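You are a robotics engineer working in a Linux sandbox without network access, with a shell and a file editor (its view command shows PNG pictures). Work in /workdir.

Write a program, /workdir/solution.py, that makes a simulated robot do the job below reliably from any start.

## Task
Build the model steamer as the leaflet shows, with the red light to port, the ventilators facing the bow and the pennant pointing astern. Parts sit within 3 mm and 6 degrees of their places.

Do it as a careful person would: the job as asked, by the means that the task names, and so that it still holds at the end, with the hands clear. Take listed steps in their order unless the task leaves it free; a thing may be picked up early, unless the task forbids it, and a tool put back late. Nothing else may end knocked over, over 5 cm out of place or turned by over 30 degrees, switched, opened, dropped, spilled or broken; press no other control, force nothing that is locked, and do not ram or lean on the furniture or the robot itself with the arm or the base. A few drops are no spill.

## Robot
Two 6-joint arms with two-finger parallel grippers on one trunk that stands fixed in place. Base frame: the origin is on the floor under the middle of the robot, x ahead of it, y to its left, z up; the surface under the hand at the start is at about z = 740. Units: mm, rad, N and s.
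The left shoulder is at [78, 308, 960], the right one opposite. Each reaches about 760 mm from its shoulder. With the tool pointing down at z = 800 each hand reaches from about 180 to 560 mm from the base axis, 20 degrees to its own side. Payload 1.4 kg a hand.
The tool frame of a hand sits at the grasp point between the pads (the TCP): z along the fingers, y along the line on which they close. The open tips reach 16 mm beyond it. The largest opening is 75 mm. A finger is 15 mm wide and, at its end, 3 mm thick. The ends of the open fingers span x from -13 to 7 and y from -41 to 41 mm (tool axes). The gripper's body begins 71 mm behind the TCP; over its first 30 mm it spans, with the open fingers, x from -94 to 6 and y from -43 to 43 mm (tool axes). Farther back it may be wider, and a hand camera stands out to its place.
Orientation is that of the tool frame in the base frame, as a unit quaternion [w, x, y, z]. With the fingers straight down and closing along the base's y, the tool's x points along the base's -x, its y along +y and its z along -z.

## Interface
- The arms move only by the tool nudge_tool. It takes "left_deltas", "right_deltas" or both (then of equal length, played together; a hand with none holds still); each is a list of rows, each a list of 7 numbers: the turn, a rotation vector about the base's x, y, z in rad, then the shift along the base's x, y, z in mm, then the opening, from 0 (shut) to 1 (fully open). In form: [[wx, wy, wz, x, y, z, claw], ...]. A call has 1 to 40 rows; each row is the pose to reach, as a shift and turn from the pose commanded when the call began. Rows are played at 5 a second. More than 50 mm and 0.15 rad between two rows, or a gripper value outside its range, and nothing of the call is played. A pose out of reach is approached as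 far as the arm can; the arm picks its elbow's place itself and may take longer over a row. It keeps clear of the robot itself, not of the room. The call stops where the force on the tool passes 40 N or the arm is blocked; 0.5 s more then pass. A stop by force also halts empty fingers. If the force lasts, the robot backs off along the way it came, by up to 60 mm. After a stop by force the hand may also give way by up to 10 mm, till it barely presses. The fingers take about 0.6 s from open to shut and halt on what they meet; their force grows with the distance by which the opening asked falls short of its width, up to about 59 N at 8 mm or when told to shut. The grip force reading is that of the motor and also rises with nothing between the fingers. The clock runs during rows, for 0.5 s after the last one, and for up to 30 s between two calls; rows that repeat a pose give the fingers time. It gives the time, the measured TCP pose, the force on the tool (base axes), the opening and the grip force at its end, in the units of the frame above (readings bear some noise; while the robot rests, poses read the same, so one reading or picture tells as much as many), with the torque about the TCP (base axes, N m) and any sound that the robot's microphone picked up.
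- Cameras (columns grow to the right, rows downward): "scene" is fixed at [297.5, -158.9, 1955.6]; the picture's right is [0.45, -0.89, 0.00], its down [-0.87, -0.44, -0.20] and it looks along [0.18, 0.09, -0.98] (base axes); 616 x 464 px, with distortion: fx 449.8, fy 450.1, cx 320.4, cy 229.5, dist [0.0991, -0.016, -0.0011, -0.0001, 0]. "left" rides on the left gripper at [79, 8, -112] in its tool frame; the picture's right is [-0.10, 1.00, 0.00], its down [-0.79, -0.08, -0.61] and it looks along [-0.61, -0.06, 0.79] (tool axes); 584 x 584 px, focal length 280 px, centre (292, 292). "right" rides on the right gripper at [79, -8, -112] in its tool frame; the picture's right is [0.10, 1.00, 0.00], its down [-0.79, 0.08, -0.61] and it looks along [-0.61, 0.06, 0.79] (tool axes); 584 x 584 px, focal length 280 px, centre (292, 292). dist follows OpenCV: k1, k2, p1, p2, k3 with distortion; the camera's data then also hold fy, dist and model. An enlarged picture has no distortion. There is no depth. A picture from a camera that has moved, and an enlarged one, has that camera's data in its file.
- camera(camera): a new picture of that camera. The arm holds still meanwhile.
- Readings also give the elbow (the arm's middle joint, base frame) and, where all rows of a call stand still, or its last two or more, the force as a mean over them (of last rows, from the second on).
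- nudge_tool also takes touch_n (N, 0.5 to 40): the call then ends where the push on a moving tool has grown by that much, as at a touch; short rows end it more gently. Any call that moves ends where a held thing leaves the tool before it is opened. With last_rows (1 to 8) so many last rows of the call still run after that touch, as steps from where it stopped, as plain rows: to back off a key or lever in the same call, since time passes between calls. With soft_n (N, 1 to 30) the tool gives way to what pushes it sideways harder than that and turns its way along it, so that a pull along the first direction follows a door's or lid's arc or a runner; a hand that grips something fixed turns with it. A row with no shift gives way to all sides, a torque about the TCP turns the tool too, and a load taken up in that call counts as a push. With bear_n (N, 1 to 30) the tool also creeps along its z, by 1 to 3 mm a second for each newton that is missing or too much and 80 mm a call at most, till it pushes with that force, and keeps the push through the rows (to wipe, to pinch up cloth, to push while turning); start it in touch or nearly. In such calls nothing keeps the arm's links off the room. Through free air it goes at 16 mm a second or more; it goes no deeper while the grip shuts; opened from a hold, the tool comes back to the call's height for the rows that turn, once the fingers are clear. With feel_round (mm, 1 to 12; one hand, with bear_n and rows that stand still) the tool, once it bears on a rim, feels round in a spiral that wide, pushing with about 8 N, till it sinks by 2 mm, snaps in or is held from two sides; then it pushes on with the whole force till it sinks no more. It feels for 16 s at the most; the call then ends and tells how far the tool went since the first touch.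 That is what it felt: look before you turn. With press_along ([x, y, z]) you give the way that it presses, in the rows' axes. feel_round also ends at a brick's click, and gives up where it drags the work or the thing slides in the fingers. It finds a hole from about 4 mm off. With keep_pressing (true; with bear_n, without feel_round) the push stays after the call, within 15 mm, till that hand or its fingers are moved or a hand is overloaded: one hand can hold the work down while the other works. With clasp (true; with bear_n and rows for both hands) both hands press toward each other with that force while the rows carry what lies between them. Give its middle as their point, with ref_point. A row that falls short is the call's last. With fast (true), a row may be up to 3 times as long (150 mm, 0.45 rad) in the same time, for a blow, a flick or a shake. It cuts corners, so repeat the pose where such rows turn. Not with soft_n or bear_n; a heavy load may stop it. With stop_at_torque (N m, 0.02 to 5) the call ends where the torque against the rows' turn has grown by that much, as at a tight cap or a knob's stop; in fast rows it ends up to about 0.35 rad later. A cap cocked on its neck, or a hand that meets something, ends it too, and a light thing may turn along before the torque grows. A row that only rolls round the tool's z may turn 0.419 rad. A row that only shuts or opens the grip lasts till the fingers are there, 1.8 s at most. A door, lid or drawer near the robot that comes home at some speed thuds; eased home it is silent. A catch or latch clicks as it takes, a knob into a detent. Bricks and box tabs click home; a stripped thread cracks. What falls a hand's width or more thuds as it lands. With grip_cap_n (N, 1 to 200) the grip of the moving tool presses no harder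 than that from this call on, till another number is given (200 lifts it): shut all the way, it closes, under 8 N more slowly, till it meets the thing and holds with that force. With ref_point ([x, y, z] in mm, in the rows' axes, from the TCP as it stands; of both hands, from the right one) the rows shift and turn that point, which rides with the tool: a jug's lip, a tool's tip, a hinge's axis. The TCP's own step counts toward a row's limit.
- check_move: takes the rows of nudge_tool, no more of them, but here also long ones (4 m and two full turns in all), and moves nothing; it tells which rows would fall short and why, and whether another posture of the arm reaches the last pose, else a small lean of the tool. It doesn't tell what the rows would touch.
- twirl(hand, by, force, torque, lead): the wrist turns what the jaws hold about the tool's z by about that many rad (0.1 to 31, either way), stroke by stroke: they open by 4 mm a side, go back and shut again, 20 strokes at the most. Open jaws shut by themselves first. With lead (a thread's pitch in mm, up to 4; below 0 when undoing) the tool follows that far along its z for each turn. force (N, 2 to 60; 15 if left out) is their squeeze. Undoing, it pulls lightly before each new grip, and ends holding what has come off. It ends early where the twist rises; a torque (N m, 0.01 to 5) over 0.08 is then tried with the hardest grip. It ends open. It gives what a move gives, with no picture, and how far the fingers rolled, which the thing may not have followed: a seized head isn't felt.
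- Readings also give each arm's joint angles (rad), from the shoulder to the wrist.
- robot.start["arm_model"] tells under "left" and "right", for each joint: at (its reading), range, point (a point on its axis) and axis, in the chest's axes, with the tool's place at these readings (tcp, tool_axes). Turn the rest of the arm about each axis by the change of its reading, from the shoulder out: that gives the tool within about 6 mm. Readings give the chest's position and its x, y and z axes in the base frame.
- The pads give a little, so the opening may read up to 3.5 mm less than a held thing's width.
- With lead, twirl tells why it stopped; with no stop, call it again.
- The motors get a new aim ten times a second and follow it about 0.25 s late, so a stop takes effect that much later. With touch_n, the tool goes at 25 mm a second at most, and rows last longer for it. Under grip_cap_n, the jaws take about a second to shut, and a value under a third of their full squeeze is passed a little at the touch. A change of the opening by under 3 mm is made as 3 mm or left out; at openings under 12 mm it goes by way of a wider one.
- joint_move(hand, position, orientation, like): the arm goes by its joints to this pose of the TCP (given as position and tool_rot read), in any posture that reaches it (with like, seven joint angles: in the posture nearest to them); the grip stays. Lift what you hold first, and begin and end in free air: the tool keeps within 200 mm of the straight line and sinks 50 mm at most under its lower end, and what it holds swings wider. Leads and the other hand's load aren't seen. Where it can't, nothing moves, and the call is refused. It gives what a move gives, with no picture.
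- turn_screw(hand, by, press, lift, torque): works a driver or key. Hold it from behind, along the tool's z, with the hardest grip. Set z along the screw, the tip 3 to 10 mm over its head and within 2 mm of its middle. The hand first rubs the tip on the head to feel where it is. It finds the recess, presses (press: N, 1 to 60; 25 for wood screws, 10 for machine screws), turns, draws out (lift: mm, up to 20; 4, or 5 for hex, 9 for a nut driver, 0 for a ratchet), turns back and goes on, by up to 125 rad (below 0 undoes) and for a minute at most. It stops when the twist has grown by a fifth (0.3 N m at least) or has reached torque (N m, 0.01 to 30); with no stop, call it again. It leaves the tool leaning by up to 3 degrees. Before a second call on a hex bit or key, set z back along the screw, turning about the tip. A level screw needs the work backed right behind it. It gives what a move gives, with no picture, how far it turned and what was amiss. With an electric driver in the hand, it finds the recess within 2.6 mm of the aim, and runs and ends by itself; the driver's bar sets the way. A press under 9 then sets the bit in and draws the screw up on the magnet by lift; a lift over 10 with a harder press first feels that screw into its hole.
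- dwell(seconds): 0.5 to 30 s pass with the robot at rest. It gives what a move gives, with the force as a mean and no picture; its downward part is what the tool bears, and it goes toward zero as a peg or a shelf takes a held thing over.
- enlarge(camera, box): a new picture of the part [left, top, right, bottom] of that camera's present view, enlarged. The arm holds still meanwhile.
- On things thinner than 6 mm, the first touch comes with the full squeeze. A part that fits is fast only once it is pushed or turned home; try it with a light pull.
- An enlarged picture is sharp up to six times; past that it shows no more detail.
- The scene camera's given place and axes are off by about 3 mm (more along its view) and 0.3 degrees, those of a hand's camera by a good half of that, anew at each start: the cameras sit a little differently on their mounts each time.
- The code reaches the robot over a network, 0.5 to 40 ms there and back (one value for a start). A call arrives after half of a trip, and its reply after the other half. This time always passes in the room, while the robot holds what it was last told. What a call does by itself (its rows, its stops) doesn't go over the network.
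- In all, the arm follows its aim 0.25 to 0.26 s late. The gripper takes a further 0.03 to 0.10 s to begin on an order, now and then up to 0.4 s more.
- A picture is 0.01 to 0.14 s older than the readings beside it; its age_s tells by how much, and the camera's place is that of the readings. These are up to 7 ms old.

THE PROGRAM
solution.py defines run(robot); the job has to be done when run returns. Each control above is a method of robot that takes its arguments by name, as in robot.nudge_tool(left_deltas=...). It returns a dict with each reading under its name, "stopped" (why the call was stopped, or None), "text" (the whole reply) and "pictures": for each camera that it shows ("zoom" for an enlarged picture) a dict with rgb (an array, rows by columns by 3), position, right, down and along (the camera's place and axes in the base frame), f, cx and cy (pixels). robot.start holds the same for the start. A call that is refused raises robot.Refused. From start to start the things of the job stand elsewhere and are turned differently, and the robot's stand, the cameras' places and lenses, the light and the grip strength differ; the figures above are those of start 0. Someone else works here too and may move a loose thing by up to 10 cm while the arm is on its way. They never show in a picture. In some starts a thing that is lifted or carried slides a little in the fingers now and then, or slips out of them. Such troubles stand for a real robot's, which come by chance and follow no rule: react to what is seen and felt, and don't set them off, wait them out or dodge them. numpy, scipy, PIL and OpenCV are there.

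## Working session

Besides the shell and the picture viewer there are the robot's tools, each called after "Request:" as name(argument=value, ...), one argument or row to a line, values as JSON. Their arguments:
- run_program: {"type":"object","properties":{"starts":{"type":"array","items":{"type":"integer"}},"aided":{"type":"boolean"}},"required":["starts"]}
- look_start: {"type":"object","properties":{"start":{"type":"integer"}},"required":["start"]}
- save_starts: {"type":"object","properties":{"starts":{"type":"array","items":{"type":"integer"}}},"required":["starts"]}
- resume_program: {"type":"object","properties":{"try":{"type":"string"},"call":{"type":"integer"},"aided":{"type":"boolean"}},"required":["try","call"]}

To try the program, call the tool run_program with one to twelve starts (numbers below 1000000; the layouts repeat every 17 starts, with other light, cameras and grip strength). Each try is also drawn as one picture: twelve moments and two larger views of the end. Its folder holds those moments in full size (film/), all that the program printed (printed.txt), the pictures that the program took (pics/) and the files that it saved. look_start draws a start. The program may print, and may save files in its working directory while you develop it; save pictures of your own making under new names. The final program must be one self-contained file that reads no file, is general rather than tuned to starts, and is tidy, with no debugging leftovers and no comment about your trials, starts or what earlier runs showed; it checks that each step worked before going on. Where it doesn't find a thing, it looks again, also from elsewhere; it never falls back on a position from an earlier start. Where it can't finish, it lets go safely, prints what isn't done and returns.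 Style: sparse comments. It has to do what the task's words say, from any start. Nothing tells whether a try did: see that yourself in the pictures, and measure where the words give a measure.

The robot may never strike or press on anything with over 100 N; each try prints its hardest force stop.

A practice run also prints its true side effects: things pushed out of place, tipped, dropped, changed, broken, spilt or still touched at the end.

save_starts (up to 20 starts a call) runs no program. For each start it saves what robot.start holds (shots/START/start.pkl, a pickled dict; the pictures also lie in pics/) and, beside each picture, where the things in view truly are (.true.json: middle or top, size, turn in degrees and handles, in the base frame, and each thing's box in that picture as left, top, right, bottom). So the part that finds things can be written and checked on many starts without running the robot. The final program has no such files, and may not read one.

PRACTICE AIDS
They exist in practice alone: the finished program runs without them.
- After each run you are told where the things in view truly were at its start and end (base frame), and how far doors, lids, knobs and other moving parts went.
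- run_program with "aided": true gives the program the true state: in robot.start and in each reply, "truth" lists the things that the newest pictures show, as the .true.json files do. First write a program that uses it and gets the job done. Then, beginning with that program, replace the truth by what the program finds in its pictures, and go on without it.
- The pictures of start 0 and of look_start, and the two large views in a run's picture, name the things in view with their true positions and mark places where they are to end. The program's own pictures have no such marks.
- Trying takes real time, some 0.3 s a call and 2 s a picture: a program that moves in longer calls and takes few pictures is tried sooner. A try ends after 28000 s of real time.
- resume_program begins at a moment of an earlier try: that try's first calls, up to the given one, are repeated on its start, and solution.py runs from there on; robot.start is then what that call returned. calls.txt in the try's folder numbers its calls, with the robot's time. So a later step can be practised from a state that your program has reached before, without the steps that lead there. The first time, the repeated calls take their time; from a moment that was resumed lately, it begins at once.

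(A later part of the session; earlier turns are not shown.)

```bash
cd /workdir && cat src/i_search.py src/j_plan.py
```

```text
# ---------------------------------------------------------------- searching for the parts


class View:
    """A picture, what hid the table in it, and the odds of each colour against the bare table or mat."""

    HIDDEN, ELSEWHERE, ON_TABLE, ON_MAT = range(4)

    def __init__(self, site, pic):
        self.pic = pic
        self.scale = pic.f / norm(view_centre(site, pic) - pic.T[:3, 3])
        self.open = np.ones(pic.size[::-1], np.uint8)
        self.paint(apply(site.ship, box(*TABLE, -10, -10)), self.ON_TABLE)
        self.paint(apply(site.ship, box(*MAT, 0, 0)), self.ON_MAT)
        self.cover([(site.belly, site.ship), (site.easel, site.ship), (site.ship_parts, site.ship)], self.ELSEWHERE)
        self.cover([body[:2] for body in pic.fingers()])
        logs = np.log(pic.rgb + 6)
        feature = np.dstack([logs[..., 0] - logs[..., 1], logs[..., 2] - logs[..., 1], logs.mean(2)])
        casts = np.vstack([np.zeros((300, 3)), *[feature[::6, ::6][self.open[::6, ::6] == where] - COLOURS[colour][0]
                                                 for where, colour in ((self.ON_TABLE, 'wood'), (self.ON_MAT, 'mat'))]])
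        feature -= np.clip(np.median(casts[norm(casts[:, :2], axis=1) < 0.17], 0), -0.15, 0.15).astype(np.float32)
        like = np.array([-0.5 * (((feature - np.float32(mean)) / np.float32(vary)) ** 2).sum(2) - math.log(np.prod(vary))
                         for mean, vary in COLOURS.values()])
        like[-2] -= np.where(self.open == self.ON_TABLE, 1, 20)
        self.odds = (np.clip(like - np.maximum(like[-4:].max(0), 0.5), -3, 3) * 40).astype(np.int8)

    def paint(self, points, value):
        depth = (points - self.pic.T[:3, 3]) @ self.pic.T[:3, 2] - 20
        cut = [(points[i] * depth[j] - points[j] * depth[i]) / (depth[j] - depth[i])
               for i in np.flatnonzero(depth <= 0) for j in np.flatnonzero(depth > 0)]
        points = np.array([*points[depth > 0], *cut])
        if len(points) > 2:
            corners = cv2.convexHull(np.round(self.pic.project(points)[0]).astype(np.int32))
            cv2.fillConvexPoly(self.open, corners, value)
            cv2.polylines(self.open, [corners], True, value, 3)

    def cover(self, bodies, value=HIDDEN):
        for shape, T in bodies:
            for points in shape.solids:
                self.paint(apply(T, points), value)

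    def match(self, shape, Ts, chosen):
        """For each pose: the pixels that speak for it less those against, the open pixels, and all its pixels."""
        pic = self.pic
        R = Ts[:, :3, :3].transpose(0, 2, 1)
        P = shape.skin[chosen] @ R + Ts[:, None, :3, 3]
        uv, depth = pic.project(P)
        facing = ((pic.T[:3, 3] - P) * (shape.skin_normal[chosen] @ R)).sum(2)
        area = np.maximum(facing, 0) * pic.f ** 2 / np.maximum(depth, 30) ** 3
        u, v = np.clip(uv + 0.5, 0, pic.size - 1).astype(int).transpose(2, 0, 1)
        seen = area * pic.inside(uv, 0) * (self.open[v, u] != self.HIDDEN)
        return (seen * self.odds[shape.skin_colour[chosen], v, u]).sum(1) / 120, seen.sum(1), area.sum(1)

    def seeds(self, kind):
        """Pixels around which the kind's colours gather, and how strongly."""
        shape = kind.shape
        shares = np.bincount(shape.skin_colour, 1.2 + shape.skin_normal[:, 2])
        shares = shares / shares.sum()
        blur = self.scale * np.sort(shape.high - shape.low)[1:].mean() / 3.5
        shrink = max(1, int(blur / 2.5))
        found = 0
        for colour in np.flatnonzero(shares > 0.04):
            dense = cv2.blur(np.maximum(self.odds[colour], 0) * (self.open >= self.ON_TABLE) / np.float32(120), (shrink, shrink))
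            near, far = (cv2.GaussianBlur(dense[::shrink, ::shrink], (0, 0), k * blur / shrink) for k in (1, 3))
            found = found + np.sqrt(shares[colour] * np.clip(near - 0.7 * far, 0, shares[colour]))
        peaks = np.argwhere((found >= cv2.dilate(found, np.ones((9, 9)))) & (found > 0.22))
        return [(found[v, u], np.array([u, v]) * shrink) for v, u in peaks]


def best_views(views, shape, T, count):
    """The views that show most of a body, each from another place."""
    seen = [view.match(shape, T[None], slice(0, 200))[1:] for view in views]
    chosen = []
    for i in np.argsort([-part[0] ** 2 / max(whole[0], 1e-6) for part, whole in seen]):
        fresh = all(view.pic.f != views[i].pic.f or norm(view.pic.T - views[i].pic.T) > 5 for view in chosen)
        if fresh and len(chosen) < count and seen[i][0][0] > 0.4 * seen[i][1][0] > 0:
            chosen.append(views[i])
    return chosen


def laid(kind, Rs, places, ground):
    """Poses with these turns, the middle over these places, lowered onto the ground."""
    Ts = np.tile(np.eye(4), (len(Rs), 1, 1))
    Ts[:, :3, :3] = Rs
    Ts[:, :2, 3] = places - (Rs @ kind.shape.centre)[:, :2]
    P = kind.rim @ Rs.transpose(0, 2, 1) + Ts[:, None, :3, 3]
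    Ts[:, 2, 3] = (ground.heights.ravel()[ground.cells(P)] - P[..., 2]).max(1)
    return Ts


def guesses(site, views, kind, place, ray, ground):
    """For each way of lying, the poses near a line of sight in which the kind's colours match the views best."""
    shape, yaws = kind.shape, [rz(a * DEG) for a in range(0, 360, 15)]
    groups = [[R @ rest[:3, :3] for R in yaws[:1 if kind.round and abs(rest[2, 2]) > 0.99 else None]] for rest in kind.rests]
    x, y, _ = apply(inv(site.ship), place)
    for distance, outward in ((x - MAT[0], 180), (MAT[1] - x, 0), (y - MAT[2], -90), (MAT[3] - y, 90)):
        if abs(distance) < shape.radius:
            turn = site.ship[:3, :3] @ rz(outward * DEG)
            steepest = min(30 * DEG, 16 / shape.radius)
            groups += [[turn @ ry(k * steepest) @ turn.T @ R for R in groups[0]] for k in (0.5, 1)]
    views = best_views(views, shape, pose(place - shape.centre), 2)
    step, found = 0.22 * shape.radius, []
    grid = np.array(list(itertools.product((-2, -1, 0, 1, 2), repeat=2))) * step
    moves = np.array(list(itertools.product((-1, 0, 1), repeat=3)))
    for Rs in groups if views else []:
        height = apply(laid(kind, np.array(Rs[:1]), place[:2], ground)[0], shape.centre)[2]
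        middle = place + ray * (height - place[2]) / ray[2]
        Rs, places = np.repeat(Rs, len(grid), 0), np.tile(middle[:2] + grid, (len(Rs), 1))
        for size, keep, samples in ((0.5, 6, 80), (0.3, 4, 250), (0.2, 3, 400), (0.1, 3, 400), (0, 2, 400)):
            Ts = laid(kind, Rs, places, ground)
            scores = sum(view.match(shape, Ts, slice(0, samples))[0] for view in views)
            best = []
            for i in np.argsort(-scores)[:150]:
                if len(best) < keep and not (best and kind.apart(Ts[i], Ts[best]).min() < 0.4 * shape.radius):
                    best.append(i)
            spins = np.array([rz(m * size * 15 * DEG) for m in moves[:, 2]])
            Rs, places = (spins @ Rs[best, None]).reshape(-1, 3, 3), (places[best, None] + moves[:, :2] * size * step).reshape(-1, 2)
        found += [(scores[i] + 1e9 * (not found), Ts[i]) for i in best]
    return [T for score, T in sorted(found, key=lambda guess: -guess[0])[:7] if score > 0]


class Find:
    """A pose of a part, refined on the views, and how well they bear it out."""

    def __init__(self, site, views, name, T):
        shape = site.kinds[name].shape
        self.name, self.score, self.sure, self.T = name, -np.inf, False, T
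        views, blockers = best_views(views, shape, T, 3), site.blockers(None)
        if not views:
            return
        middle = apply(T, shape.centre)
        self.T = align([view.pic for view in views], [(shape, T)], middle, spread((4, 4, 10), (4, 4, 1.5)), blockers,
                       (14, 10, 7, 5, 4, 3)[0 if shape.radius > 50 else 2:], most=150).move @ T
        sums = []
        for view in views:
            fit = align([view.pic], [(shape, self.T)], middle, spread(0.3, 0.7), blockers, (3, 2.5), most=150)
            eye, T = view.pic.T[:3, 3], fit.move @ self.T
            own = np.flatnonzero(unhidden(eye, apply(T, shape.skin[:400]), [(shape, T, 0.0)]))
            shown = own[unhidden(eye, apply(T, shape.skin[own]), blockers)]
            areas = np.r_[view.match(shape, T[None], shown)[:2]], view.match(shape, T[None], own)[2]
            sums.append([*np.r_[areas] * shape.patch * max(1, len(shape.skin) / 400), fit.count * fit.support, fit.count])
        good, seen, whole, hits, count = np.array(sums).T
        self.colour, self.support = good.sum() / max(seen.sum(), 1), hits.sum() / max(count.sum(), 1)
        self.score = (good.sum() + 0.3 * seen.sum()) * self.support * (1 + 0.25 * self.T[2, 2])
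        self.sure = self.colour > 0.1 and self.support > 0.45 and (seen / np.maximum(whole, 1)).max() > 0.55


def candidates(site, views, name, ground):
    kind = site.kinds[name]
    starts, tried = [], []
    if name in RACK_HOLES:
        starts += [site.ship @ pose(RACK_HOLES[name], rz(a * DEG)) for a in range(0, 360, 360 if kind.round else 45)]
    seeds = [(strength * view.scale ** 0.15, view, uv) for view in views for strength, uv in view.seeds(kind)]
    for _, view, uv in sorted(seeds, key=lambda seed: -seed[0]):
        ray = view.pic.rays(uv)
        place = ground.hit(view.pic.T[:3, 3], ray, min(kind.shape.centre[2], 20))
        if len(tried) < 4 and all(norm(place - other) > 0.7 * kind.shape.radius + 5 for other in tried):
            tried.append(place)
            starts += guesses(site, views, kind, place, ray, ground)
    return [find for find in (Find(site, views, name, T) for T in starts) if find.sure]


def discover(site, views, names):
    """Finds parts of these names in the views, the most evident first; adds them to the site."""
    names = list(names)
    ground = site.room(surveyed=True)
    for view in views:
        view.cover([(p.shape, p.T) for p in site.lying()])
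    for wanted in (BIG, set(names), set(names)):
        finds = [find for name in set(names) & set(wanted) for find in candidates(site, views, name, ground)]
        while finds:
            best = max(finds, key=lambda find: find.score)
            part = Part(best.name, site.kinds[best.name], best.T)
            part.find = best
            site.parts.append(part)
            names.remove(best.name)
            for view in views:
                view.cover([(part.shape, part.T)])
            finds = [find for find in finds if find is not best and find.name in names]
            near = [norm(find.T[:3, 3] - part.T[:3, 3]) < 2 * part.shape.radius + 60 for find in finds]
            finds = [Find(site, views, find.name, find.T) if again else find for find, again in zip(finds, near)]
            finds = [find for find in finds if find.sure]
    return names


# ---------------------------------------------------------------- choosing the hand, the grasp and where to change grasp

BACK = 45.0
HOVER = 22.0


class Station:
    """A pose in which a part can stay, how far it slides into it, and the cost of each arm and grasp there."""

    def __init__(self, T, lead=0.0, toll=0.0, step=None):
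        self.T, self.lead, self.toll, self.step = T, lead, toll, step
        self.drop = 0.0 if step is None else np.clip(lead - 5, 0, 8)
        self.exact, self.cost, self.turn, self.free = False, None, None, None


class Move:
    def __init__(self, part, arm, grasps, index, start, goal, cost):
        self.part, self.arm, self.goal, self.cost = part, arm, goal, cost
        self.grasp, self.width = grasps.T[index[1]], grasps.width[index[1]]
        self.start_turn, self.goal_turn = (part.kind.same[s.turn[index]] for s in (start, goal))
        self.start_opening, self.goal_opening = (min(OPEN, self.width + np.clip(s.free[index] + 1.5, 5, 18))
                                                 for s in (start, goal))
        self.lead = start.lead


def reach_cost(site, arm, Ts, rise):
    """How awkward these tool poses are, with the ways to them along the fingers and from above."""
    spare = leeway(arm.solve(Ts))
    ok = spare > 1.5
    near = Ts[ok]
    back = near @ pose((0, 0, -BACK))
    least = np.min([spare[ok], *[leeway(arm.solve(T)) + 1 for T in (back, pose((0, 0, rise)) @ near)]], 0)
    camera = near[:, 2, :3] @ arm.mount[:3, 3]
    from_trunk = site.hand.from_trunk(back)
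    cost = np.full(spare.shape, np.inf)
    cost[ok] = np.where((least > 1.5) & (from_trunk > 0), 1 + near[:, 2, 2], np.inf)
    cost[ok] += sum((np.maximum(0, wanted - have) / unit) ** 2
                    for wanted, have, unit in ((12, least, 6), (80, camera, 60), (30, from_trunk, 25)))
    return cost


def rate(site, part, station, grasps, room=None):
    """Fills in a station's costs; without the room, only the level under the part counts as an obstacle."""
    Ts = (station.T @ part.kind.same)[:, None] @ grasps.T
    costs = np.array([reach_cost(site, arm, Ts, station.lead + HOVER / 2) for arm in site.arms])
    free, widths = np.zeros(Ts.shape[:2]), np.ceil(grasps.width / 2) * 2
    floor = MAT_TOP - MAT_THICK if room else apply(station.T, part.kind.rim)[:, 2].min()
    for width in np.unique(widths):
        wanted = np.isfinite(costs.min(0)) & (widths == width)
        some = pose((0, 0, station.drop)) @ Ts[wanted]
        clear = 3 * ((some[:, 2, :3] @ site.hand.corners(width + 2).T).min(1, initial=1e3) + some[:, 2, 3] - floor)
        for back in (0, 15, BACK) if room else ():
            i = np.flatnonzero(clear > 1)
            points = site.hand.points(width + 2)
            clear[i] = np.minimum(clear[i], 0.1 * back + room.clearance(some[i] @ pose((0, 0, -back)), points, 3))
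        free[wanted] = clear
    costs += np.where(free > 1, (np.maximum(0, 12 - free) / 3.5) ** 2, np.inf)
    for arm, cost in zip(site.arms, costs) if room else ():
        cost[np.isfinite(cost)] += np.where(room.above(arm.limb(arm.solve(Ts[np.isfinite(cost)]))) > 0, 0, np.inf)
    station.cost, station.turn, station.exact = costs.min(1), costs.argmin(1), room is not None
    station.free = free[station.turn, np.arange(len(widths))]


def stopovers(site, part, room, seat):
    """Places where a part can be set down and taken again."""
    kind, found = part.kind, []
    turns = [pose(R=rz(a * DEG)) for a in range(0, 360, 30)]
    own = turns[:max(1, 12 // len(kind.same))]
    if part.name in RACK_HOLES:
        holes = [(site.ship @ pose(RACK_HOLES[name]), 20, name) for name in RACK_HOLES]
        holes += [(site.seat(k), row[4], row[0]) for k, row in enumerate(LEAFLET) if row[0] in RACK_HOLES]
        for T, lead, name in holes:
            empty = room.heights.ravel()[room.cells(T[:3, 3])] < T[2, 3] + lead + 5
            if empty and (name != 'flagstaff' or part.name == name):
                found += [Station(T @ turn, lead, 0 if name == part.name else 1) for turn in own]
        lying = [rest for rest in kind.rests if abs(rest[2, 2]) < 0.3 and abs(rest[2, 0]) < 0.3 + kind.round]
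        poses, toll = [turn @ rest for rest in lying[:1 if kind.round else 2] for turn in turns], 4
    else:
        poses, toll = own, 0
    cell = 50
    x, y = np.indices(room.SIZE) * room.CELL + room.CORNER[:, None, None]
    X, Y, _ = apply(inv(site.ship), np.dstack([x, y, 0 * x])).transpose(2, 0, 1)
    on_table = (X > TABLE[0]) & (X < TABLE[1]) & (Y > TABLE[2]) & (Y < TABLE[3])
    size = norm((apply(poses[0], kind.rim) - apply(poses[0], kind.shape.centre))[:, :2], axis=1).max()
    spots = []
    for z in (MAT_TOP, MAT_TOP - MAT_THICK):
        flat = (np.abs(room.heights - z) < 0.5) & on_table
        spare = cv2.distanceTransform(flat.astype(np.uint8), cv2.DIST_L2, 5) * room.CELL - size
        spare[(Y > 0) | (np.abs(X) > 480)] = 0
        spots += [(min(spare[i, j], 50), x[i, j], y[i, j], z) for i, j in np.argwhere(spare[::6, ::6] > 8) * 6]
    chosen = []
    for spare, *place in sorted(spots, reverse=True):
        if all(math.dist(place, other) > cell for other in chosen):
            chosen.append(place)
            found += [Station(pose(place - apply(T, kind.shape.centre) * (1, 1, 0)) @ T, 0, toll + ((50 - spare) / 35) ** 2)
                      for T in poses]
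    return found


def lead_of(site, part):
    """How far a part has to rise to come free."""
    if part.name in RACK_HOLES and tilt_of(part.T) < 0.5:
        return 22.0
    return 3.0


def plan(site, part, step, patience=0.0):
    """The first move on the cheapest way of a part to its seat."""
    room, grasps = site.room(but=part), site.grasps[part.name]
    start, seat = Station(part.T, lead_of(site, part)), Station(site.seat(step), LEAFLET[step][4], step=step)
    for station in (start, seat):
        rate(site, part, station, grasps, room)
    stations, toll = [seat], 5 + patience
    if (start.cost + grasps.cost + seat.cost).min() > start.cost.min() + seat.cost.min() + 2 * grasps.cost.min() + toll:
        stations += stopovers(site, part, room, seat)
        for station in stations[1:]:
            rate(site, part, station, grasps)
    for _ in range(40):
        costs = np.array([station.cost for station in stations])
        tolls = np.array([toll + station.toll for station in stations])
        value = np.r_[0, np.full(len(stations) - 1, np.inf)]
        for _ in range(4):
            onward = costs + value[:, None, None] + grasps.cost
            value[1:] = (costs + onward.min(0)).min((1, 2))[1:] + tolls[1:]
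        chain, here = [], start
        while here is not seat and len(chain) < 5:
            total = here.cost + onward
            k, *index = np.unravel_index(total.argmin(), total.shape)
            chain.append((stations[k], tuple(index), total.min()))
            here = stations[k]
        rough = [station for station, _, _ in chain if not station.exact]
        if not rough or np.isinf(chain[0][2]):
            break
        for station in rough:
            rate(site, part, station, grasps, room)
    goal, index, total = chain[0]
    if np.isinf(total) or not goal.exact:
        return None
    move = Move(part, site.arms[index[0]], grasps, index, start, goal, total)
    move.chain = chain
    return move
```

```bash
cd /workdir && cat src/k_act.py src/zdev.py dev.py build.py fake.py x2.py
```

```text
# ---------------------------------------------------------------- taking and setting a part


def look(site, arm, point, radius=55.0):
    pics = [arm.shoot(), arm.zoom(point, radius)]
    orient(site, arm, pics)
    return pics


def at_rest(kind, T, ground):
    """The nearest pose in which the part lies flat on the ground, if there is one."""
    ups = np.vstack([kind.same[:, :3, :3] @ rest[2, :3] for rest in kind.rests]) @ T[:3, :3].T
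    up = ups[ups[:, 2].argmax()]
    if up[2] < math.cos(10 * DEG):
        return None
    flat = laid(kind, (rotmat(np.cross(up, UP)) @ T[:3, :3])[None], apply(T, kind.shape.centre)[:2], ground)[0]
    return flat if abs(flat[2, 3] - T[2, 3]) < 6 else None


def refit(site, arm, pics, part):
    """Finds a loose part afresh near where it was; tells whether it is there."""
    site.parts.remove(part)
    try:
        ground, view = site.room(), View(site, pics[1])
        view.cover([(p.shape, p.T) for p in site.lying()])
        middle, eye = part.middle(), view.pic.T[:3, 3]
        starts = [part.T, *guesses(site, [view], part.kind, middle, middle - eye, ground)]
        finds = [Find(site, [view], part.name, T) for T in starts]
        finds[0].score *= 1.05
        best = max(finds, key=lambda find: (find.sure, find.score))
        print('   refit', part.name, [(round(f.colour, 2), round(f.support, 2), round(f.score)) for f in finds if f.score > -1e9][:4])
        if not best.sure:
            return False
        T = min(best.T @ part.kind.same, key=lambda T: norm(T[:3, :3] - part.T[:3, :3]))
        tries = [(T, vague(4, 2), 0.0), (at_rest(part.kind, T, ground), vague((0.2, 0.2, 6), (3, 3, 0.2)), 0.06)]
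        middle, blockers = apply(T, part.shape.centre), site.blockers(arm)
        fits = [(sight(site, arm, pics, [(part.shape, T)], middle, own, blockers, (6, 4, 3, 2)), T, own, bonus)
                for T, own, bonus in tries if T is not None]
        fit, T, own, _ = max(fits, key=lambda option: option[0].support + option[3])
        part.T = accept(arm, pics, fit, middle, own) @ T
        return True
    finally:
        site.parts.append(part)


def find_held(site, arm, pics):
    """Measures how the held part sits in the fingers; tells how well the pictures bear it out."""
    part, hand = arm.held, arm.pose()
    T, pivot = hand @ arm.grip, apply(hand, (0, 0, 8))
    prior = spread((2, 6, 2), (2.5, 0.4, 2.5), hand[:3, :3])
    fit = align(pics, [(part.shape, T)], pivot, prior, site.blockers(None), (8, 6, 4, 3, 2))
    arm.grip = inv(hand) @ fit.move @ T
    x = motion(inv(hand) @ fit.move @ hand, np.array([0, 0, 8.0]))
    print('   held', round(fit.support, 2), fit.count, x[:3] / DEG, x[3:])
    return fit.support


def tolerance(turn, shift, R=np.eye(3)):
    """Scales an error so that these degrees and mm along the axes R count as one."""
    return np.kron(np.eye(2), R.T) / np.r_[np.broadcast_to(turn, 3) * DEG, np.broadcast_to(shift, 3)][:, None]


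def pick(site, move):
    arm, part = move.arm, move.part
    planned = part.T @ move.start_turn @ move.grasp
    site.travel(arm, arm.solve(planned @ pose((0, 0, -BACK))), site.room(), move.start_opening)
    pics = look(site, arm, part.middle(), max(45, 1.1 * part.shape.radius))
    if not refit(site, arm, pics, part):
        raise Trouble('the part is not where it was')
    T = part.T @ move.start_turn @ move.grasp
    change = gap(planned, T)
    print('   change', change[:3] / DEG, change[3:]); truth(site, part)
    if norm(change[:3]) > 9 * DEG or norm(change[3:]) > 6:
        return False
    R = T[:3, :3]
    for back, within in ((24, tolerance(2, (2, 1.5, 5), R)), (0, tolerance(2, (1.2, 1.8, 1.2), R))):
        arm.glide(T @ pose((0, 0, -back)))
        n = site.robot.n
        ok = arm.trim(np.eye(4), T @ pose((0, 0, -back)), within, 5)
        e = gap(T @ pose((0, 0, -back)), arm.pose())
        print('   trim', ok, site.robot.n - n, e[:3] / DEG, R.T @ e[3:])
    arm.play([arm.aim], 0)
    print('   width', arm.width, move.width)
    part.T = part.T @ move.start_turn
    arm.held, arm.grip = part, inv(arm.pose()) @ part.T
    arm.grip[1, 3] = inv(move.grasp)[1, 3]
    arm.glide(shifted(arm.pose(), UP * (move.lead + HOVER)))
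    find_held(site, arm, [arm.shoot(), arm.zoom(apply(arm.pose() @ arm.grip, part.shape.centre), max(35, part.shape.radius))])
    part.T = arm.pose() @ arm.grip; truth(site, part)
    return True


def aim_at(site, arm, move, goal):
    """Looks at the held part and at what is to carry it; gives the part's goal as now seen."""
    part = arm.held
    pics = look(site, arm, (goal[:3, 3] + apply(arm.pose(), arm.grip[:3, 3])) / 2 + 10 * UP, max(50, part.shape.radius + 15))
    find_held(site, arm, pics)
    if move.goal.step is None:
        return goal
    shape, T = site.carrier(move.goal.step)
    own = vague(0.2, 0.4)
    others = [b for b in site.blockers(arm) if b[0] is not shape]
    fit = sight(site, arm, pics[1:], [(shape, T)], goal[:3, 3], own, others, (4, 3, 2))
    share = accept(arm, pics, fit, goal[:3, 3], own)
    print('   carrier', round(fit.support, 2), fit.count, gap(goal, share @ goal)[3:])
    return share @ goal


def press(arm, T, force, rows=10, shake=1.3):
    """Leans on the tool towards the pose T while shaking the joints free of their friction."""
    q = arm.solve(T)
    lean = arm.jacobian(apply(T, arm.grip[:3, 3]), q)[5] * -force / STIFFNESS
    start = arm.q
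    path = [start + (q + lean - start) * min(1, (k + 1) / (0.6 * rows)) + shake * FRICTION * (-1) ** k * (1, (-1) ** (k // 2), 1, 1, (-1) ** (k // 2), 1) for k in range(rows)]
    return arm.play(arm.rows([arm.aim, *path, q + lean], 47.0))


def place(site, move):
    arm, part, lead = move.arm, move.part, move.goal.lead
    planned = move.goal.T @ move.goal_turn

    def height():
        e = gap(goal, arm.pose() @ arm.grip)
        return e[5], e

    site.travel(arm, arm.solve(shifted(planned, UP * (lead + HOVER)) @ inv(arm.grip)), site.room())
    goal = aim_at(site, arm, move, planned)
    arm.glide(shifted(goal, UP * (lead + 6)) @ inv(arm.grip))
    spin = 20 if part.kind.round else 2 if not part.kind.pegs_apart else 45 / part.kind.pegs_apart
    if lead:
        goal = aim_at(site, arm, move, planned)
        J = arm.jacobian(apply(arm.pose(), arm.grip[:3, 3]))[3:, 1]
        n = site.robot.n
        slope = J / J[2]
        within = tolerance((1.5, 1.5, spin), (0.55, 0.55, 2.0))
        within[3:5, 5] = -slope[:2] / 0.55
        ok = arm.trim(arm.grip, shifted(goal, UP * (lead - 1) + slope * 5), within, 10)
        h, e = height()
        print('   trim', ok, site.robot.n - n, e[:3] / DEG, e[3:] - slope * (h - lead + 1) * (1, 1, 0))
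        mark('hover', hand=arm.hand); arm.zoom(goal[:3, 3] + 12 * UP, max(35, part.shape.radius))
        arm.follow([arm.q + np.array([0, 1, 0, 0, 0, 0]) * (lead - 4 - h) / J[2]], 1.2)
        h, e = height()
        print('   sunk', e[:3] / DEG, e[3:], 'lead', lead)
        if lead > 12 and h < lead - 2:
            arm.glide(shifted(goal, UP * 3) @ inv(arm.grip), 4.0)
            h, e = height()
            print('   glided', e[:3] / DEG, e[3:])
        for force in (1, 3, 6, 12):
            press(arm, goal @ inv(arm.grip), force)
            h, e = height()
            print('   pressed', force, e[:3] / DEG, e[3:])
            if h < 0.8:
                break
        arm.play(arm.rows([arm.aim, arm.q], 20.0))
    else:
        arm.trim(arm.grip, shifted(goal, UP * 4), tolerance((1.5, 1.5, 5), 2.5), 3)
        h, e = height()
        J = arm.jacobian(apply(arm.pose(), arm.grip[:3, 3]))[3:, 1]
        arm.follow([arm.q + np.array([0, 1, 0, 0, 0, 0]) * (-1.5 - h) / J[2]], 1.5)
        arm.play([arm.q])
        print('   set', height()[1][3:])
    part.T = arm.pose() @ arm.grip
    arm.play([arm.aim], move.goal_opening)
    arm.held = None
    arm.glide(arm.pose() @ pose((0, 0, -BACK)))
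    pics = look(site, arm, part.middle(), max(45, 1.1 * part.shape.radius))
    fit = sight(site, arm, pics, [(part.shape, goal)], goal[:3, 3], vague(2, 1.5), site.blockers(arm, [part]))
    e = gap(goal, fit.move @ goal)
    print('   after', round(fit.support, 2), fit.count, e[:3] / DEG, e[3:])
    part.T = goal; truth(site, part)
    part.step = move.goal.step
    return fit.support, e
import pickle, time, traceback
np.set_printoptions(suppress=True, precision=2, linewidth=200)
LOG = []
say = print
_NOTES = open('notes.txt', 'w')
def print(*a):
    say(*a, file=_NOTES, flush=True)
class Logged:
    def __init__(s, robot):
        s._r = robot; s.start = robot.start; s.truth = {}; s.t = 0; s.n = 0; s.npic = 0
        s.see(robot.start)
    def see(s, r):
        if 'truth' in r: s.truth = r['truth']
        s.t = r.get('t', s.t)
    def __getattr__(s, name):
        def call(**kw):
            r = getattr(s._r, name)(**kw)
            s.see(r); s.n += 1
            if r.get('pictures'): s.npic += 1
            LOG.append(dict(call=name, kw=kw, n=s.n, pics=list(r.get('pictures') or {}), r={k: v for k, v in r.items() if k not in ('pictures', 'text')}))
            if r.get('stopped'): print('   STOP', s.n, name, r['stopped'])
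            return r
        return call
def mark(tag, **kw):
    LOG.append(dict(call='mark', tag=tag, pics=[], **kw))
def dev_run(robot, main):
    robot = Logged(robot); t0 = time.process_time()
    try:
        main(robot)
    except Exception:
        say(traceback.format_exc()[-700:]); print(traceback.format_exc())
    say('calls', robot.n, 'pics', robot.npic, 't', robot.t, 'cpu', round(time.process_time() - t0))
    pickle.dump(LOG, open('log.pkl', 'wb'))
NAMES={'long saloon':'saloon','brass binnacle':'binnacle','red side light':'red light','green side light':'green light','cowl ventilator':'ventilator','lookout barrel':'lamp'}
def truth(site, part):
    ts=[t for t in (site.robot.truth or []) if NAMES.get(t['name'],t['name'])==part.name]
    if not ts or not hasattr(site,'fix'): return
    t=min(ts,key=lambda t:norm(apply(site.fix,t['centre'])-part.middle()))
    print('      truth-belief',apply(site.fix,t['centre'])-part.middle(),'ship',apply(inv(site.true),t['centre']),'yaw',t['yaw'],'/',round(yaw_of(part.T)/DEG),'tilt',t['tilt'],'/',round(tilt_of(part.T)/DEG))
def quick_start(robot):
    """ship and arms from pictures, parts from the truth"""
    site=Site(robot)
    fm=[t for t in robot.start['truth'] if t['name']=='foremast'][0]['centre']
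    site.true=site.ship=pose((fm[0]+240,fm[1]+230,750),rz(-math.pi/2));site.fix=np.eye(4)
    things=list(robot.start['truth'])
    def more():
        for t in robot.truth:
            if not any(o['name']==t['name'] and math.dist(o['centre'],t['centre'])<8 for o in things): things.append(t)
    for arm in site.arms: site.park(arm,Room([]))
    room=site.room()
    for arm in site.arms:
        s=arm.side
        for k,(X,Y,Z,d,tilt,turn) in enumerate(((-120,-150,0,400,5,0),(-380,-50,0,380,10,0),(-60,0,85,300,45,25*s))):
            site.travel(arm,site.viewpoint(arm,apply(site.ship,(X*s,Y,Z)),d,room,tilt,turn),room,opening=75)
            pics=[arm.shoot()];more();pics.append(arm.enlarge(np.array([292,200.]),146));more()
            if k==0: find_fingers(site,arm,pics)
            orient(site,arm,pics)
        site.park(arm,room)
    for t in things:
        name=NAMES.get(t['name'],t['name'])
        if name in site.kinds:
            k=site.kinds[name];R=rz(t['yaw']*DEG)
            site.parts.append(Part(name,k,pose(np.array(t['centre'])-R@k.shape.centre,R)))
    for n,h in RACK_HOLES.items():
        site.parts=[p for p in site.parts if p.name!=n]+[Part(n,site.kinds[n],site.ship@pose(h))]
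    site.surveyed=True
    return site
def describe(site,m):
    G=m.grasp;a=m.arm
    T0=m.part.T@m.start_turn@G;T1=m.goal.T@m.goal_turn@G
    return f"{m.part.name} {a.hand[0]} w{m.width:.0f} tilt {180-tilt_of(T0)/DEG:.0f}>{180-tilt_of(T1)/DEG:.0f} lean {math.asin(T1[2,1])/DEG:.0f} at {G[:3,3].round()} lee {leeway(a.solve(T0)):.0f}/{leeway(a.solve(T1)):.0f} open +{m.start_opening-m.width:.0f}/+{m.goal_opening-m.width:.0f} c{m.cost:.1f}"+('' if m.goal.step is not None else f' ->{apply(inv(site.ship),m.goal.T[:3,3]).round()}t{tilt_of(m.goal.T)/DEG:.0f}')
import sys,json,pickle,glob,os,time
import numpy as np
from types import SimpleNamespace as NS
np.set_printoptions(suppress=True,precision=2,linewidth=190)
for f in sorted(glob.glob('src/[a-y]_*.py')): exec(compile(open(f).read(),f,'exec'))
from mont import mont
def loaddata(f):
    d=json.load(open(f.replace('.png','.json')));d['rgb']=cv2.imread(f)[...,::-1];return d
def loadpic(f):
    p=Picture(loaddata(f));p.file=f;return p
def draw(pic,bodies,blockers=(),flip=True,scale=1,label=None):
    im=(255*(np.clip(pic.rgb[...,::-1],0,255)/255.)**.75).astype('u1').copy()
    if scale!=1: im=cv2.resize(im,None,fx=scale,fy=scale,interpolation=cv2.INTER_CUBIC)
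    bs=[(b[0],b[1],0.0) for b in bodies]
    for k,(s,T,_) in enumerate(bs):
        _,P,uv,n,d=outline(pic,s,T,[*bs[:k],*bs[k+1:],*blockers],spacing=4/scale,most=2500)
        for u in uv: cv2.circle(im,tuple(np.round(((u+.5)*scale-.5)*16).astype(int)),12,(255,0,255),-1,cv2.LINE_AA,4)
    if flip: im=im[::-1,::-1].copy()
    if label: cv2.putText(im,label,(5,22),0,.7,(0,255,255),2)
    return im
def loadlog(d):
    log=pickle.load(open(d+'/log.pkl','rb'))
    fs=sorted([p for p in glob.glob(d+'/pics/*.png') if not os.path.basename(p).startswith('000_')],key=lambda p:int(os.path.basename(p).split('_')[0]))
    es=[e for e in log if e['pics']]
    if len(fs)!=len(es): print('picture count differs',len(fs),len(es))
    for e,f in zip(es,fs): e['file']=f
    return log
def survey_dir(s): return f'runs/{"010" if s<9 else "011"}_start{s}'
def start_of(s): return pickle.load(open(f'shots/{s}/start.pkl','rb'))
NAMES={'long saloon':'saloon','brass binnacle':'binnacle','red side light':'red light','green side light':'green light','cowl ventilator':'ventilator','lookout barrel':'lamp'}
def true_part(site,t):
    name=NAMES.get(t['name'],t['name'])
    if name not in site.kinds: return None
    k=site.kinds[name];R=rz(t['yaw']*DEG)
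    p=Part(name,k,pose(np.array(t['centre'])-R@k.shape.centre,R));p.tilt=t['tilt'];p.centre=np.array(t['centre']);return p
def load_views(site,s):
    V=pickle.load(open(f'views/{s}.pkl','rb'));site.ship=V['ship'];fix=V['ship']@inv(V['true'])
    truth=[p for p in (true_part(site,t) for t in pickle.load(open('truth.pkl','rb'))[s]) if p]
    for p in truth: p.T=fix@p.T;p.centre=apply(fix,p.centre)
    for v in V['views']:
        v['pics']=[loadpic(f) for f in v['files']]
        for p in v['pics']: p.T=v['T']
        v['hands']=[]
        if v['hand']:
            for p in v['pics']: p.hand=site.hand.bodies(inv(p.T)@v['tool'],v['width'],1.2)
    return V['views'],truth

import hashlib
_fg=find_grasps
def find_grasps(kind,hand):
    key=hashlib.md5((open('src/f_hand.py').read().split('class Grasps')[1]+repr((kind.shape.points.sum(),kind.pinch_at.tolist(),list(kind.pinch_turns),list(kind.leans),kind.widest,hand.body.points.sum()))).encode()).hexdigest()
    f=f'/tmp/g_{key}.pkl'
    if os.path.exists(f): return Grasps(pickle.load(open(f,'rb')))
    g=_fg(kind,hand);pickle.dump(list(zip(g.T,g.width,g.cost)),open(f,'wb'));return g
import sys,glob
tail=sys.argv[1] if len(sys.argv)>1 else None
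s=''.join(open(f).read() for f in sorted(glob.glob('src/[a-y]_*.py')))
if tail: s+='\n'+open('src/zdev.py').read()+'\n'+open(tail).read()
open('solution.py','w').write(s)
print(len(s.splitlines()),'lines')
"""kinematic stand-in for the robot, no rendering"""
import pickle,json,sys,runpy,numpy as np
from types import SimpleNamespace as NS
from scipy.spatial.transform import Rotation as Rot
N=NS(**runpy.run_path('solution.py'))
class Fake:
    def __init__(s,st):
        s.start=pickle.load(open(f'shots/{st}/start.pkl','rb'))
        s.start['truth']=json.load(open(f'shots/{st}/pics/000_scene.true.json'))['things']
        s.a={h:N.Arm(s,h,None) for h in('left','right')};s.t=0
    def rd(s):
        r=dict(s.start);r['pictures']={};r['t']=s.t
        for h,a in s.a.items():
            j=a.q;sd=-a.side;T=a.foot@N.chain(j)[0]
            r[h+'_joint angles']=[sd*j[0],j[1],0,j[2],j[3],sd*j[4]+np.pi/2,sd*j[5]]
            r[h+'_position']=list(T[:3,3]);q=Rot.from_matrix(T[:3,:3]).as_quat();r[h+'_tool_rot']=[q[3],*q[:3]];r[h+'_grip_width']=a.width
        return r
    def nudge_tool(s,**kw):
        for h,A in s.a.items():
            if h+'_deltas' in kw:
                a=np.array([[0]*7]+kw[h+'_deltas']);assert len(a)<=41
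                assert np.linalg.norm(np.diff(a[:,3:6],axis=0),axis=1).max()<=(150 if kw.get('fast') else 50)
                assert np.linalg.norm(np.diff(a[:,:3],axis=0),axis=1).max()<=(.45 if kw.get('fast') else .15)
                T=N.chain(A.q)[0];T[:3,3]+=a[-1,3:6];T[:3,:3]=Rot.from_rotvec(a[-1,:3]).as_matrix()@T[:3,:3];A.q=N.unchain(T);A.width=a[-1,6]*75
                s.t+=.3+.2*len(a)
        return s.rd()
    def joint_move(s,hand,position,orientation,like):
        w,x,y,z=orientation;A=s.a[hand];A.q=N.unchain(N.inv(A.foot)@N.pose(position,Rot.from_quat([x,y,z,w]).as_matrix()));return s.rd()
    def check_move(s,**kw): return dict(stopped=None,text='')
    def camera(s,camera): return dict(stopped=None,pictures={camera:s.start['pictures'][camera]})
    def enlarge(s,camera,box):
        w,h=(616,464) if camera=='scene' else (584,584)
        assert 0<=box[0]<box[2]<=w and 0<=box[1]<box[3]<=h,box
        return dict(stopped=None,pictures={'zoom':s.start['pictures'][camera]})
for st in sys.argv[1:]: N.run(Fake(int(st)))
def main(robot):
    site=quick_start(robot)
    for step,row in enumerate(LEAFLET):
        for n in range(5):
            ms=[m for m in (plan(site,p,step) for p in list(site.parts) if p.name==row[0] and p.step is None) if m]
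            if not ms:
                print('NO PLAN',row[0])
                if step<2: return
                break
            m=min(ms,key=lambda m:m.cost);print('STEP',step,'call',robot.n,describe(site,m));mark('move',step=step)
            for arm in site.arms:
                if arm is not m.arm: site.park(arm)
            try:
                if not pick(site,m): continue
                sup,e=place(site,m)
            except Trouble as t:
                print('TROUBLE',t)
                if m.arm.held or step<2: return
                break
            if m.goal.step is not None:
                if step<2 and (sup<.4 or abs(e[5])>2): return
                break
def run(robot): dev_run(robot,main)
```

View /workdir/start0/pics/000_scene.png

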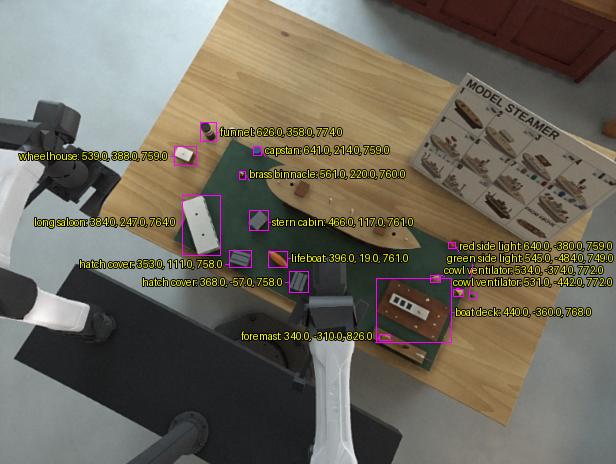

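```bash
cd /workdir && cat t34.py t35.py t31.py t44.py x1.py; ls runs; ls runs/012_start3 runs/012_start3/film
```

```text
from dev import *
t=time.time();site=Site(NS(start=start_of(0)));print('init',time.time()-t,{n:len(g.T) for n,g in site.grasps.items()})
TR=pickle.load(open('truth.pkl','rb'))
def setup(s):
    V=pickle.load(open(f'views/{s}.pkl','rb'));site.ship=V['true'];site.surveyed=True
    site.parts=[p for p in (true_part(site,t) for t in TR[s]) if p]
    for p in site.parts:
        if p.tilt>60:
            R=rz(yaw_of(p.T))@[r for r in p.kind.rests if abs(r[2,2])<.5][0][:3,:3]
            p.T=laid(p.kind,R[None],p.centre[:2],site.room(but=p) if 0 else Room([(site.slipway,site.ship)]))[0]
    have=[p.name for p in site.parts]
    for n,h in RACK_HOLES.items():
        if n not in have: site.parts.append(Part(n,site.kinds[n],site.ship@pose(h)))
        for p in site.parts:
            if p.name==n: p.T=site.ship@pose(h)
    if 'lamp' not in have: site.parts.append(Part('lamp',site.kinds['lamp'],site.ship@pose((-390,80,-10))))
def describe(m):
    G=m.grasp;a=m.arm
    T0=m.part.T@m.start_turn@G;T1=m.goal.T@m.goal_turn@G
    return f"{a.hand[0]} w{m.width:.0f} tilt {180-tilt_of(T0)/DEG:.0f}>{180-tilt_of(T1)/DEG:.0f} lee {leeway(a.solve(T0)):.0f}/{leeway(a.solve(T1)):.0f} open +{m.start_opening-m.width:.0f}/+{m.goal_opening-m.width:.0f} c{m.cost:.1f}"+('' if m.goal.step is not None else f' ->{apply(inv(site.ship),m.goal.T[:3,3]).round()}t{tilt_of(m.goal.T)/DEG:.0f}')
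if __name__=='__main__':
  for s in map(int,sys.argv[1:]):
    setup(s);print('START',s)
    for step,row in enumerate(LEAFLET):
        t=time.time();out=[]
        for n in range(5):
            ms=[m for m in (plan(site,p,step) for p in site.parts if p.name==row[0] and p.step is None) if m]
            if not ms: out.append('NO PLAN');break
            m=min(ms,key=lambda m:m.cost);out.append(describe(m));m.part.T=m.goal.T
            if m.goal.step is not None: m.part.step=step;break
        if not ms:
            p=[p for p in site.parts if p.name==row[0] and p.step is None]
            if p: p[0].T=site.seat(step);p[0].step=step
        print(f' {row[0]:12s} {time.time()-t:4.1f}s',' | '.join(out))
from t34 import *
def why(s,step,which=('start','seat')):
    setup(s)
    for k in range(step):
        p=[p for p in site.parts if p.name==LEAFLET[k][0] and p.step is None][0];p.T=site.seat(k);p.step=k
    part=[p for p in site.parts if p.name==LEAFLET[step][0] and p.step is None][0]
    g=site.grasps[part.name];room=site.room(but=part)
    print('==',s,part.name,step,part.T[:3,3].round(),'tilt',round(tilt_of(part.T)/DEG),'yaw',round(yaw_of(part.T)/DEG))
    for nm,st in(('start',Station(part.T,3)),('seat',Station(site.seat(step),LEAFLET[step][4],step=step))):
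        if nm not in which: continue
        rate(site,part,st,g,room);Ts=(st.T@part.kind.same)[:,None]@g.T
        for a,arm in enumerate(site.arms):
            ok=np.isfinite(st.cost[a]);pitch=np.array([math.degrees(math.atan2(G[2,0],-G[2,2])) for G in g.T])
            c=reach_cost(site,arm,Ts,st.lead+HOVER/2);i=np.argwhere(np.isfinite(c))
            print(' ',nm,arm.hand,'reach',len(i),'ok',ok.sum(),'pitches',np.unique(pitch[ok].round()).astype(int).tolist(),'min',st.cost[a].min().round(1))
            if ok.sum()<3:
                rows=[]
                for k,b in i[::max(1,len(i)//1000)]:
                    pts=site.hand.points(g.width[b]+2);Tt=shifted(Ts[k,b],UP*st.drop)
                    cl=[room.clearance(Tt[None]@pose((0,0,-d)),pts,3)[0]+.1*d for d in(0,15,45)];d=(0,15,45)[np.argmin(cl)];cl=min(cl)
                    lv=min(5,np.searchsorted(np.array(Room.SWELL)*1.5,cl+.01));P=apply(Tt@pose((0,0,-d)),pts);j=(P[:,2]-room.levels[lv][room.cells(P)]).argmin()
                    rows.append((round(cl,1),'back',d,'tilt',round(180-tilt_of(Tt)/DEG),'w',round(g.width[b]),'c',round(c[k,b],1),round(g.cost[b],1),'hit',pts[j].round(),apply(inv(site.ship),P[j]).round()))
                rows.sort(key=lambda r:-r[0])
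                for r in rows[:2]: print('     ',*r)
if __name__=='__main__':
    for a in eval(sys.argv[1]): why(*a)
from dev import *
site=Site(NS(start=start_of(0)))
for n,k in site.kinds.items(): print(n,len(k.rests),len(k.rim),end='; ')
print()
for s in map(int,sys.argv[1:]):
    V,truth=load_views(site,s);site.parts=[];t=time.time()
    views=[View(site,p) for v in V if v['hand'] for p in v['pics']]
    t1=time.time()-t
    left=discover(site,views,[l[0] for l in LEAFLET])
    print('START',s,'missing',left,'%.0f+%.0fs'%(t1,time.time()-t-t1))
    for p in site.parts:
        f=p.find;c=[q for q in truth if q.name==p.name];msg=''
        if c:
            q=min(c,key=lambda q:norm(q.centre-p.middle()));d=p.middle()-q.centre;dy=0 if p.kind.round else wrap((yaw_of(p.T)-yaw_of(q.T))*len(p.kind.same))/len(p.kind.same)/DEG
            dt=tilt_of(p.T)/DEG-q.tilt
            msg=f'{d} yaw {dy:.0f} tilt {tilt_of(p.T)/DEG:.0f}/{q.tilt}'+(' <<<<' if norm(d)>4 or abs(dy)>8 or abs(dt)>8 else '')
        else: msg=f'{p.middle()} tilt {tilt_of(p.T)/DEG:.0f}'
        if len(sys.argv)<4 or '<<' in msg or f.colour<.3 or f.support<.5: print(f'  {p.name:12s} col {f.colour:.2f} sup {f.support:.2f} sc {f.score:6.0f} ',msg)
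    mont([draw(v['pics'][0],[(p.shape,p.T) for p in site.parts],[*v['hands'],(site.belly,site.ship,0)]) for v in V if v['hand'] and v['k']%4<3],3,'v/a.png')
from dev import *
d=sys.argv[1];log=loadlog(d);ns=[int(a) for a in sys.argv[3:]]
es=[e for e in log if e['pics'] and e['pics']!=['left'] and e['pics']!=['right']]
ims=[]
for n in ns:
    e=min(es,key=lambda e:abs(e['n']-n));im=cv2.imread(e['file']);im=(255*(im/255.)**.75).astype('u1')[::-1,::-1].copy();cv2.putText(im,str(e['n']),(5,25),0,.8,(0,255,255),2);ims.append(im)
mont(ims,3,'v/m.png',float(sys.argv[2]))
def main(robot):
    site=Site(robot)
    for arm in site.arms: site.park(arm)
    fm=[t for t in robot.start['truth'] if t['name']=='foremast'][0]['centre']
    site.ship=pose((fm[0]+240,fm[1]+230,750),rz(-math.pi/2));mark('ship',T=site.ship)
    data=robot.camera(camera='scene')['pictures']['scene'];pic=Picture(data)
    for X in (-380,-20,340):
        uv=pic.project(apply(site.ship,box(X-200,X+200,-300,180,0,30)))[0]
        c=(uv.min(0)+uv.max(0))/2;h=((uv.max(0)-uv.min(0))/pic.size).max()*pic.size/2*.85
        h=np.minimum(h,pic.size/2);c=np.clip(c,h,pic.size-h)
        robot.enlarge(camera='scene',box=[int(v) for v in (*(c-h),*(c+h))])
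    room=site.room()
    for arm in site.arms:
        s=arm.side
        for X,Y,Z,d,tilt,turn in ((-120,-110,0,400,15,0),(-390,-150,0,380,0,0),(-360,70,0,380,20,0),(-60,0,85,300,45,25*s)):
            target=apply(site.ship,(X*s,Y,Z))
            q=site.viewpoint(arm,target,d,room,tilt,turn)
            site.travel(arm,q,room,opening=75 if X!=-360 else 25)
            print(arm.hand,q/DEG,arm.pose()[:3,3],'landing',(arm.q-q)/DEG)
            mark('look',hand=arm.hand)
            arm.shoot()
            if Z==0:
                for u in (160,424): arm.enlarge(np.array([u,146.]),146)
            else: arm.enlarge(np.array([292,200.]),146)
        site.park(arm,room)
def run(robot): dev_run(robot,main)
002_start0
003_start0
004_start0
005_start0
005_start3
005_start8
006_start0
006_start3
006_start8
007_start0
007_start4
007_start8
008_start0
008_start8
009_start0
010_start0
010_start1
010_start2
010_start3
010_start4
010_start5
010_start6
010_start7
010_start8
011_start10
011_start11
011_start12
011_start13
011_start14
011_start15
011_start16
011_start9
012_start16
012_start3
013_start0
runs/012_start3:
calls.txt
film
film.png
log.pkl
notes.txt
pics
printed.txt
solution.py

runs/012_start3/film:
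00_0s.png
01_25s.png
02_59s.png
03_76s.png
04_92s.png
05_112s.png
06_144s.png
07_173s.png
08_205s.png
09_250s.png
10_314s.png
11_364s.png
```

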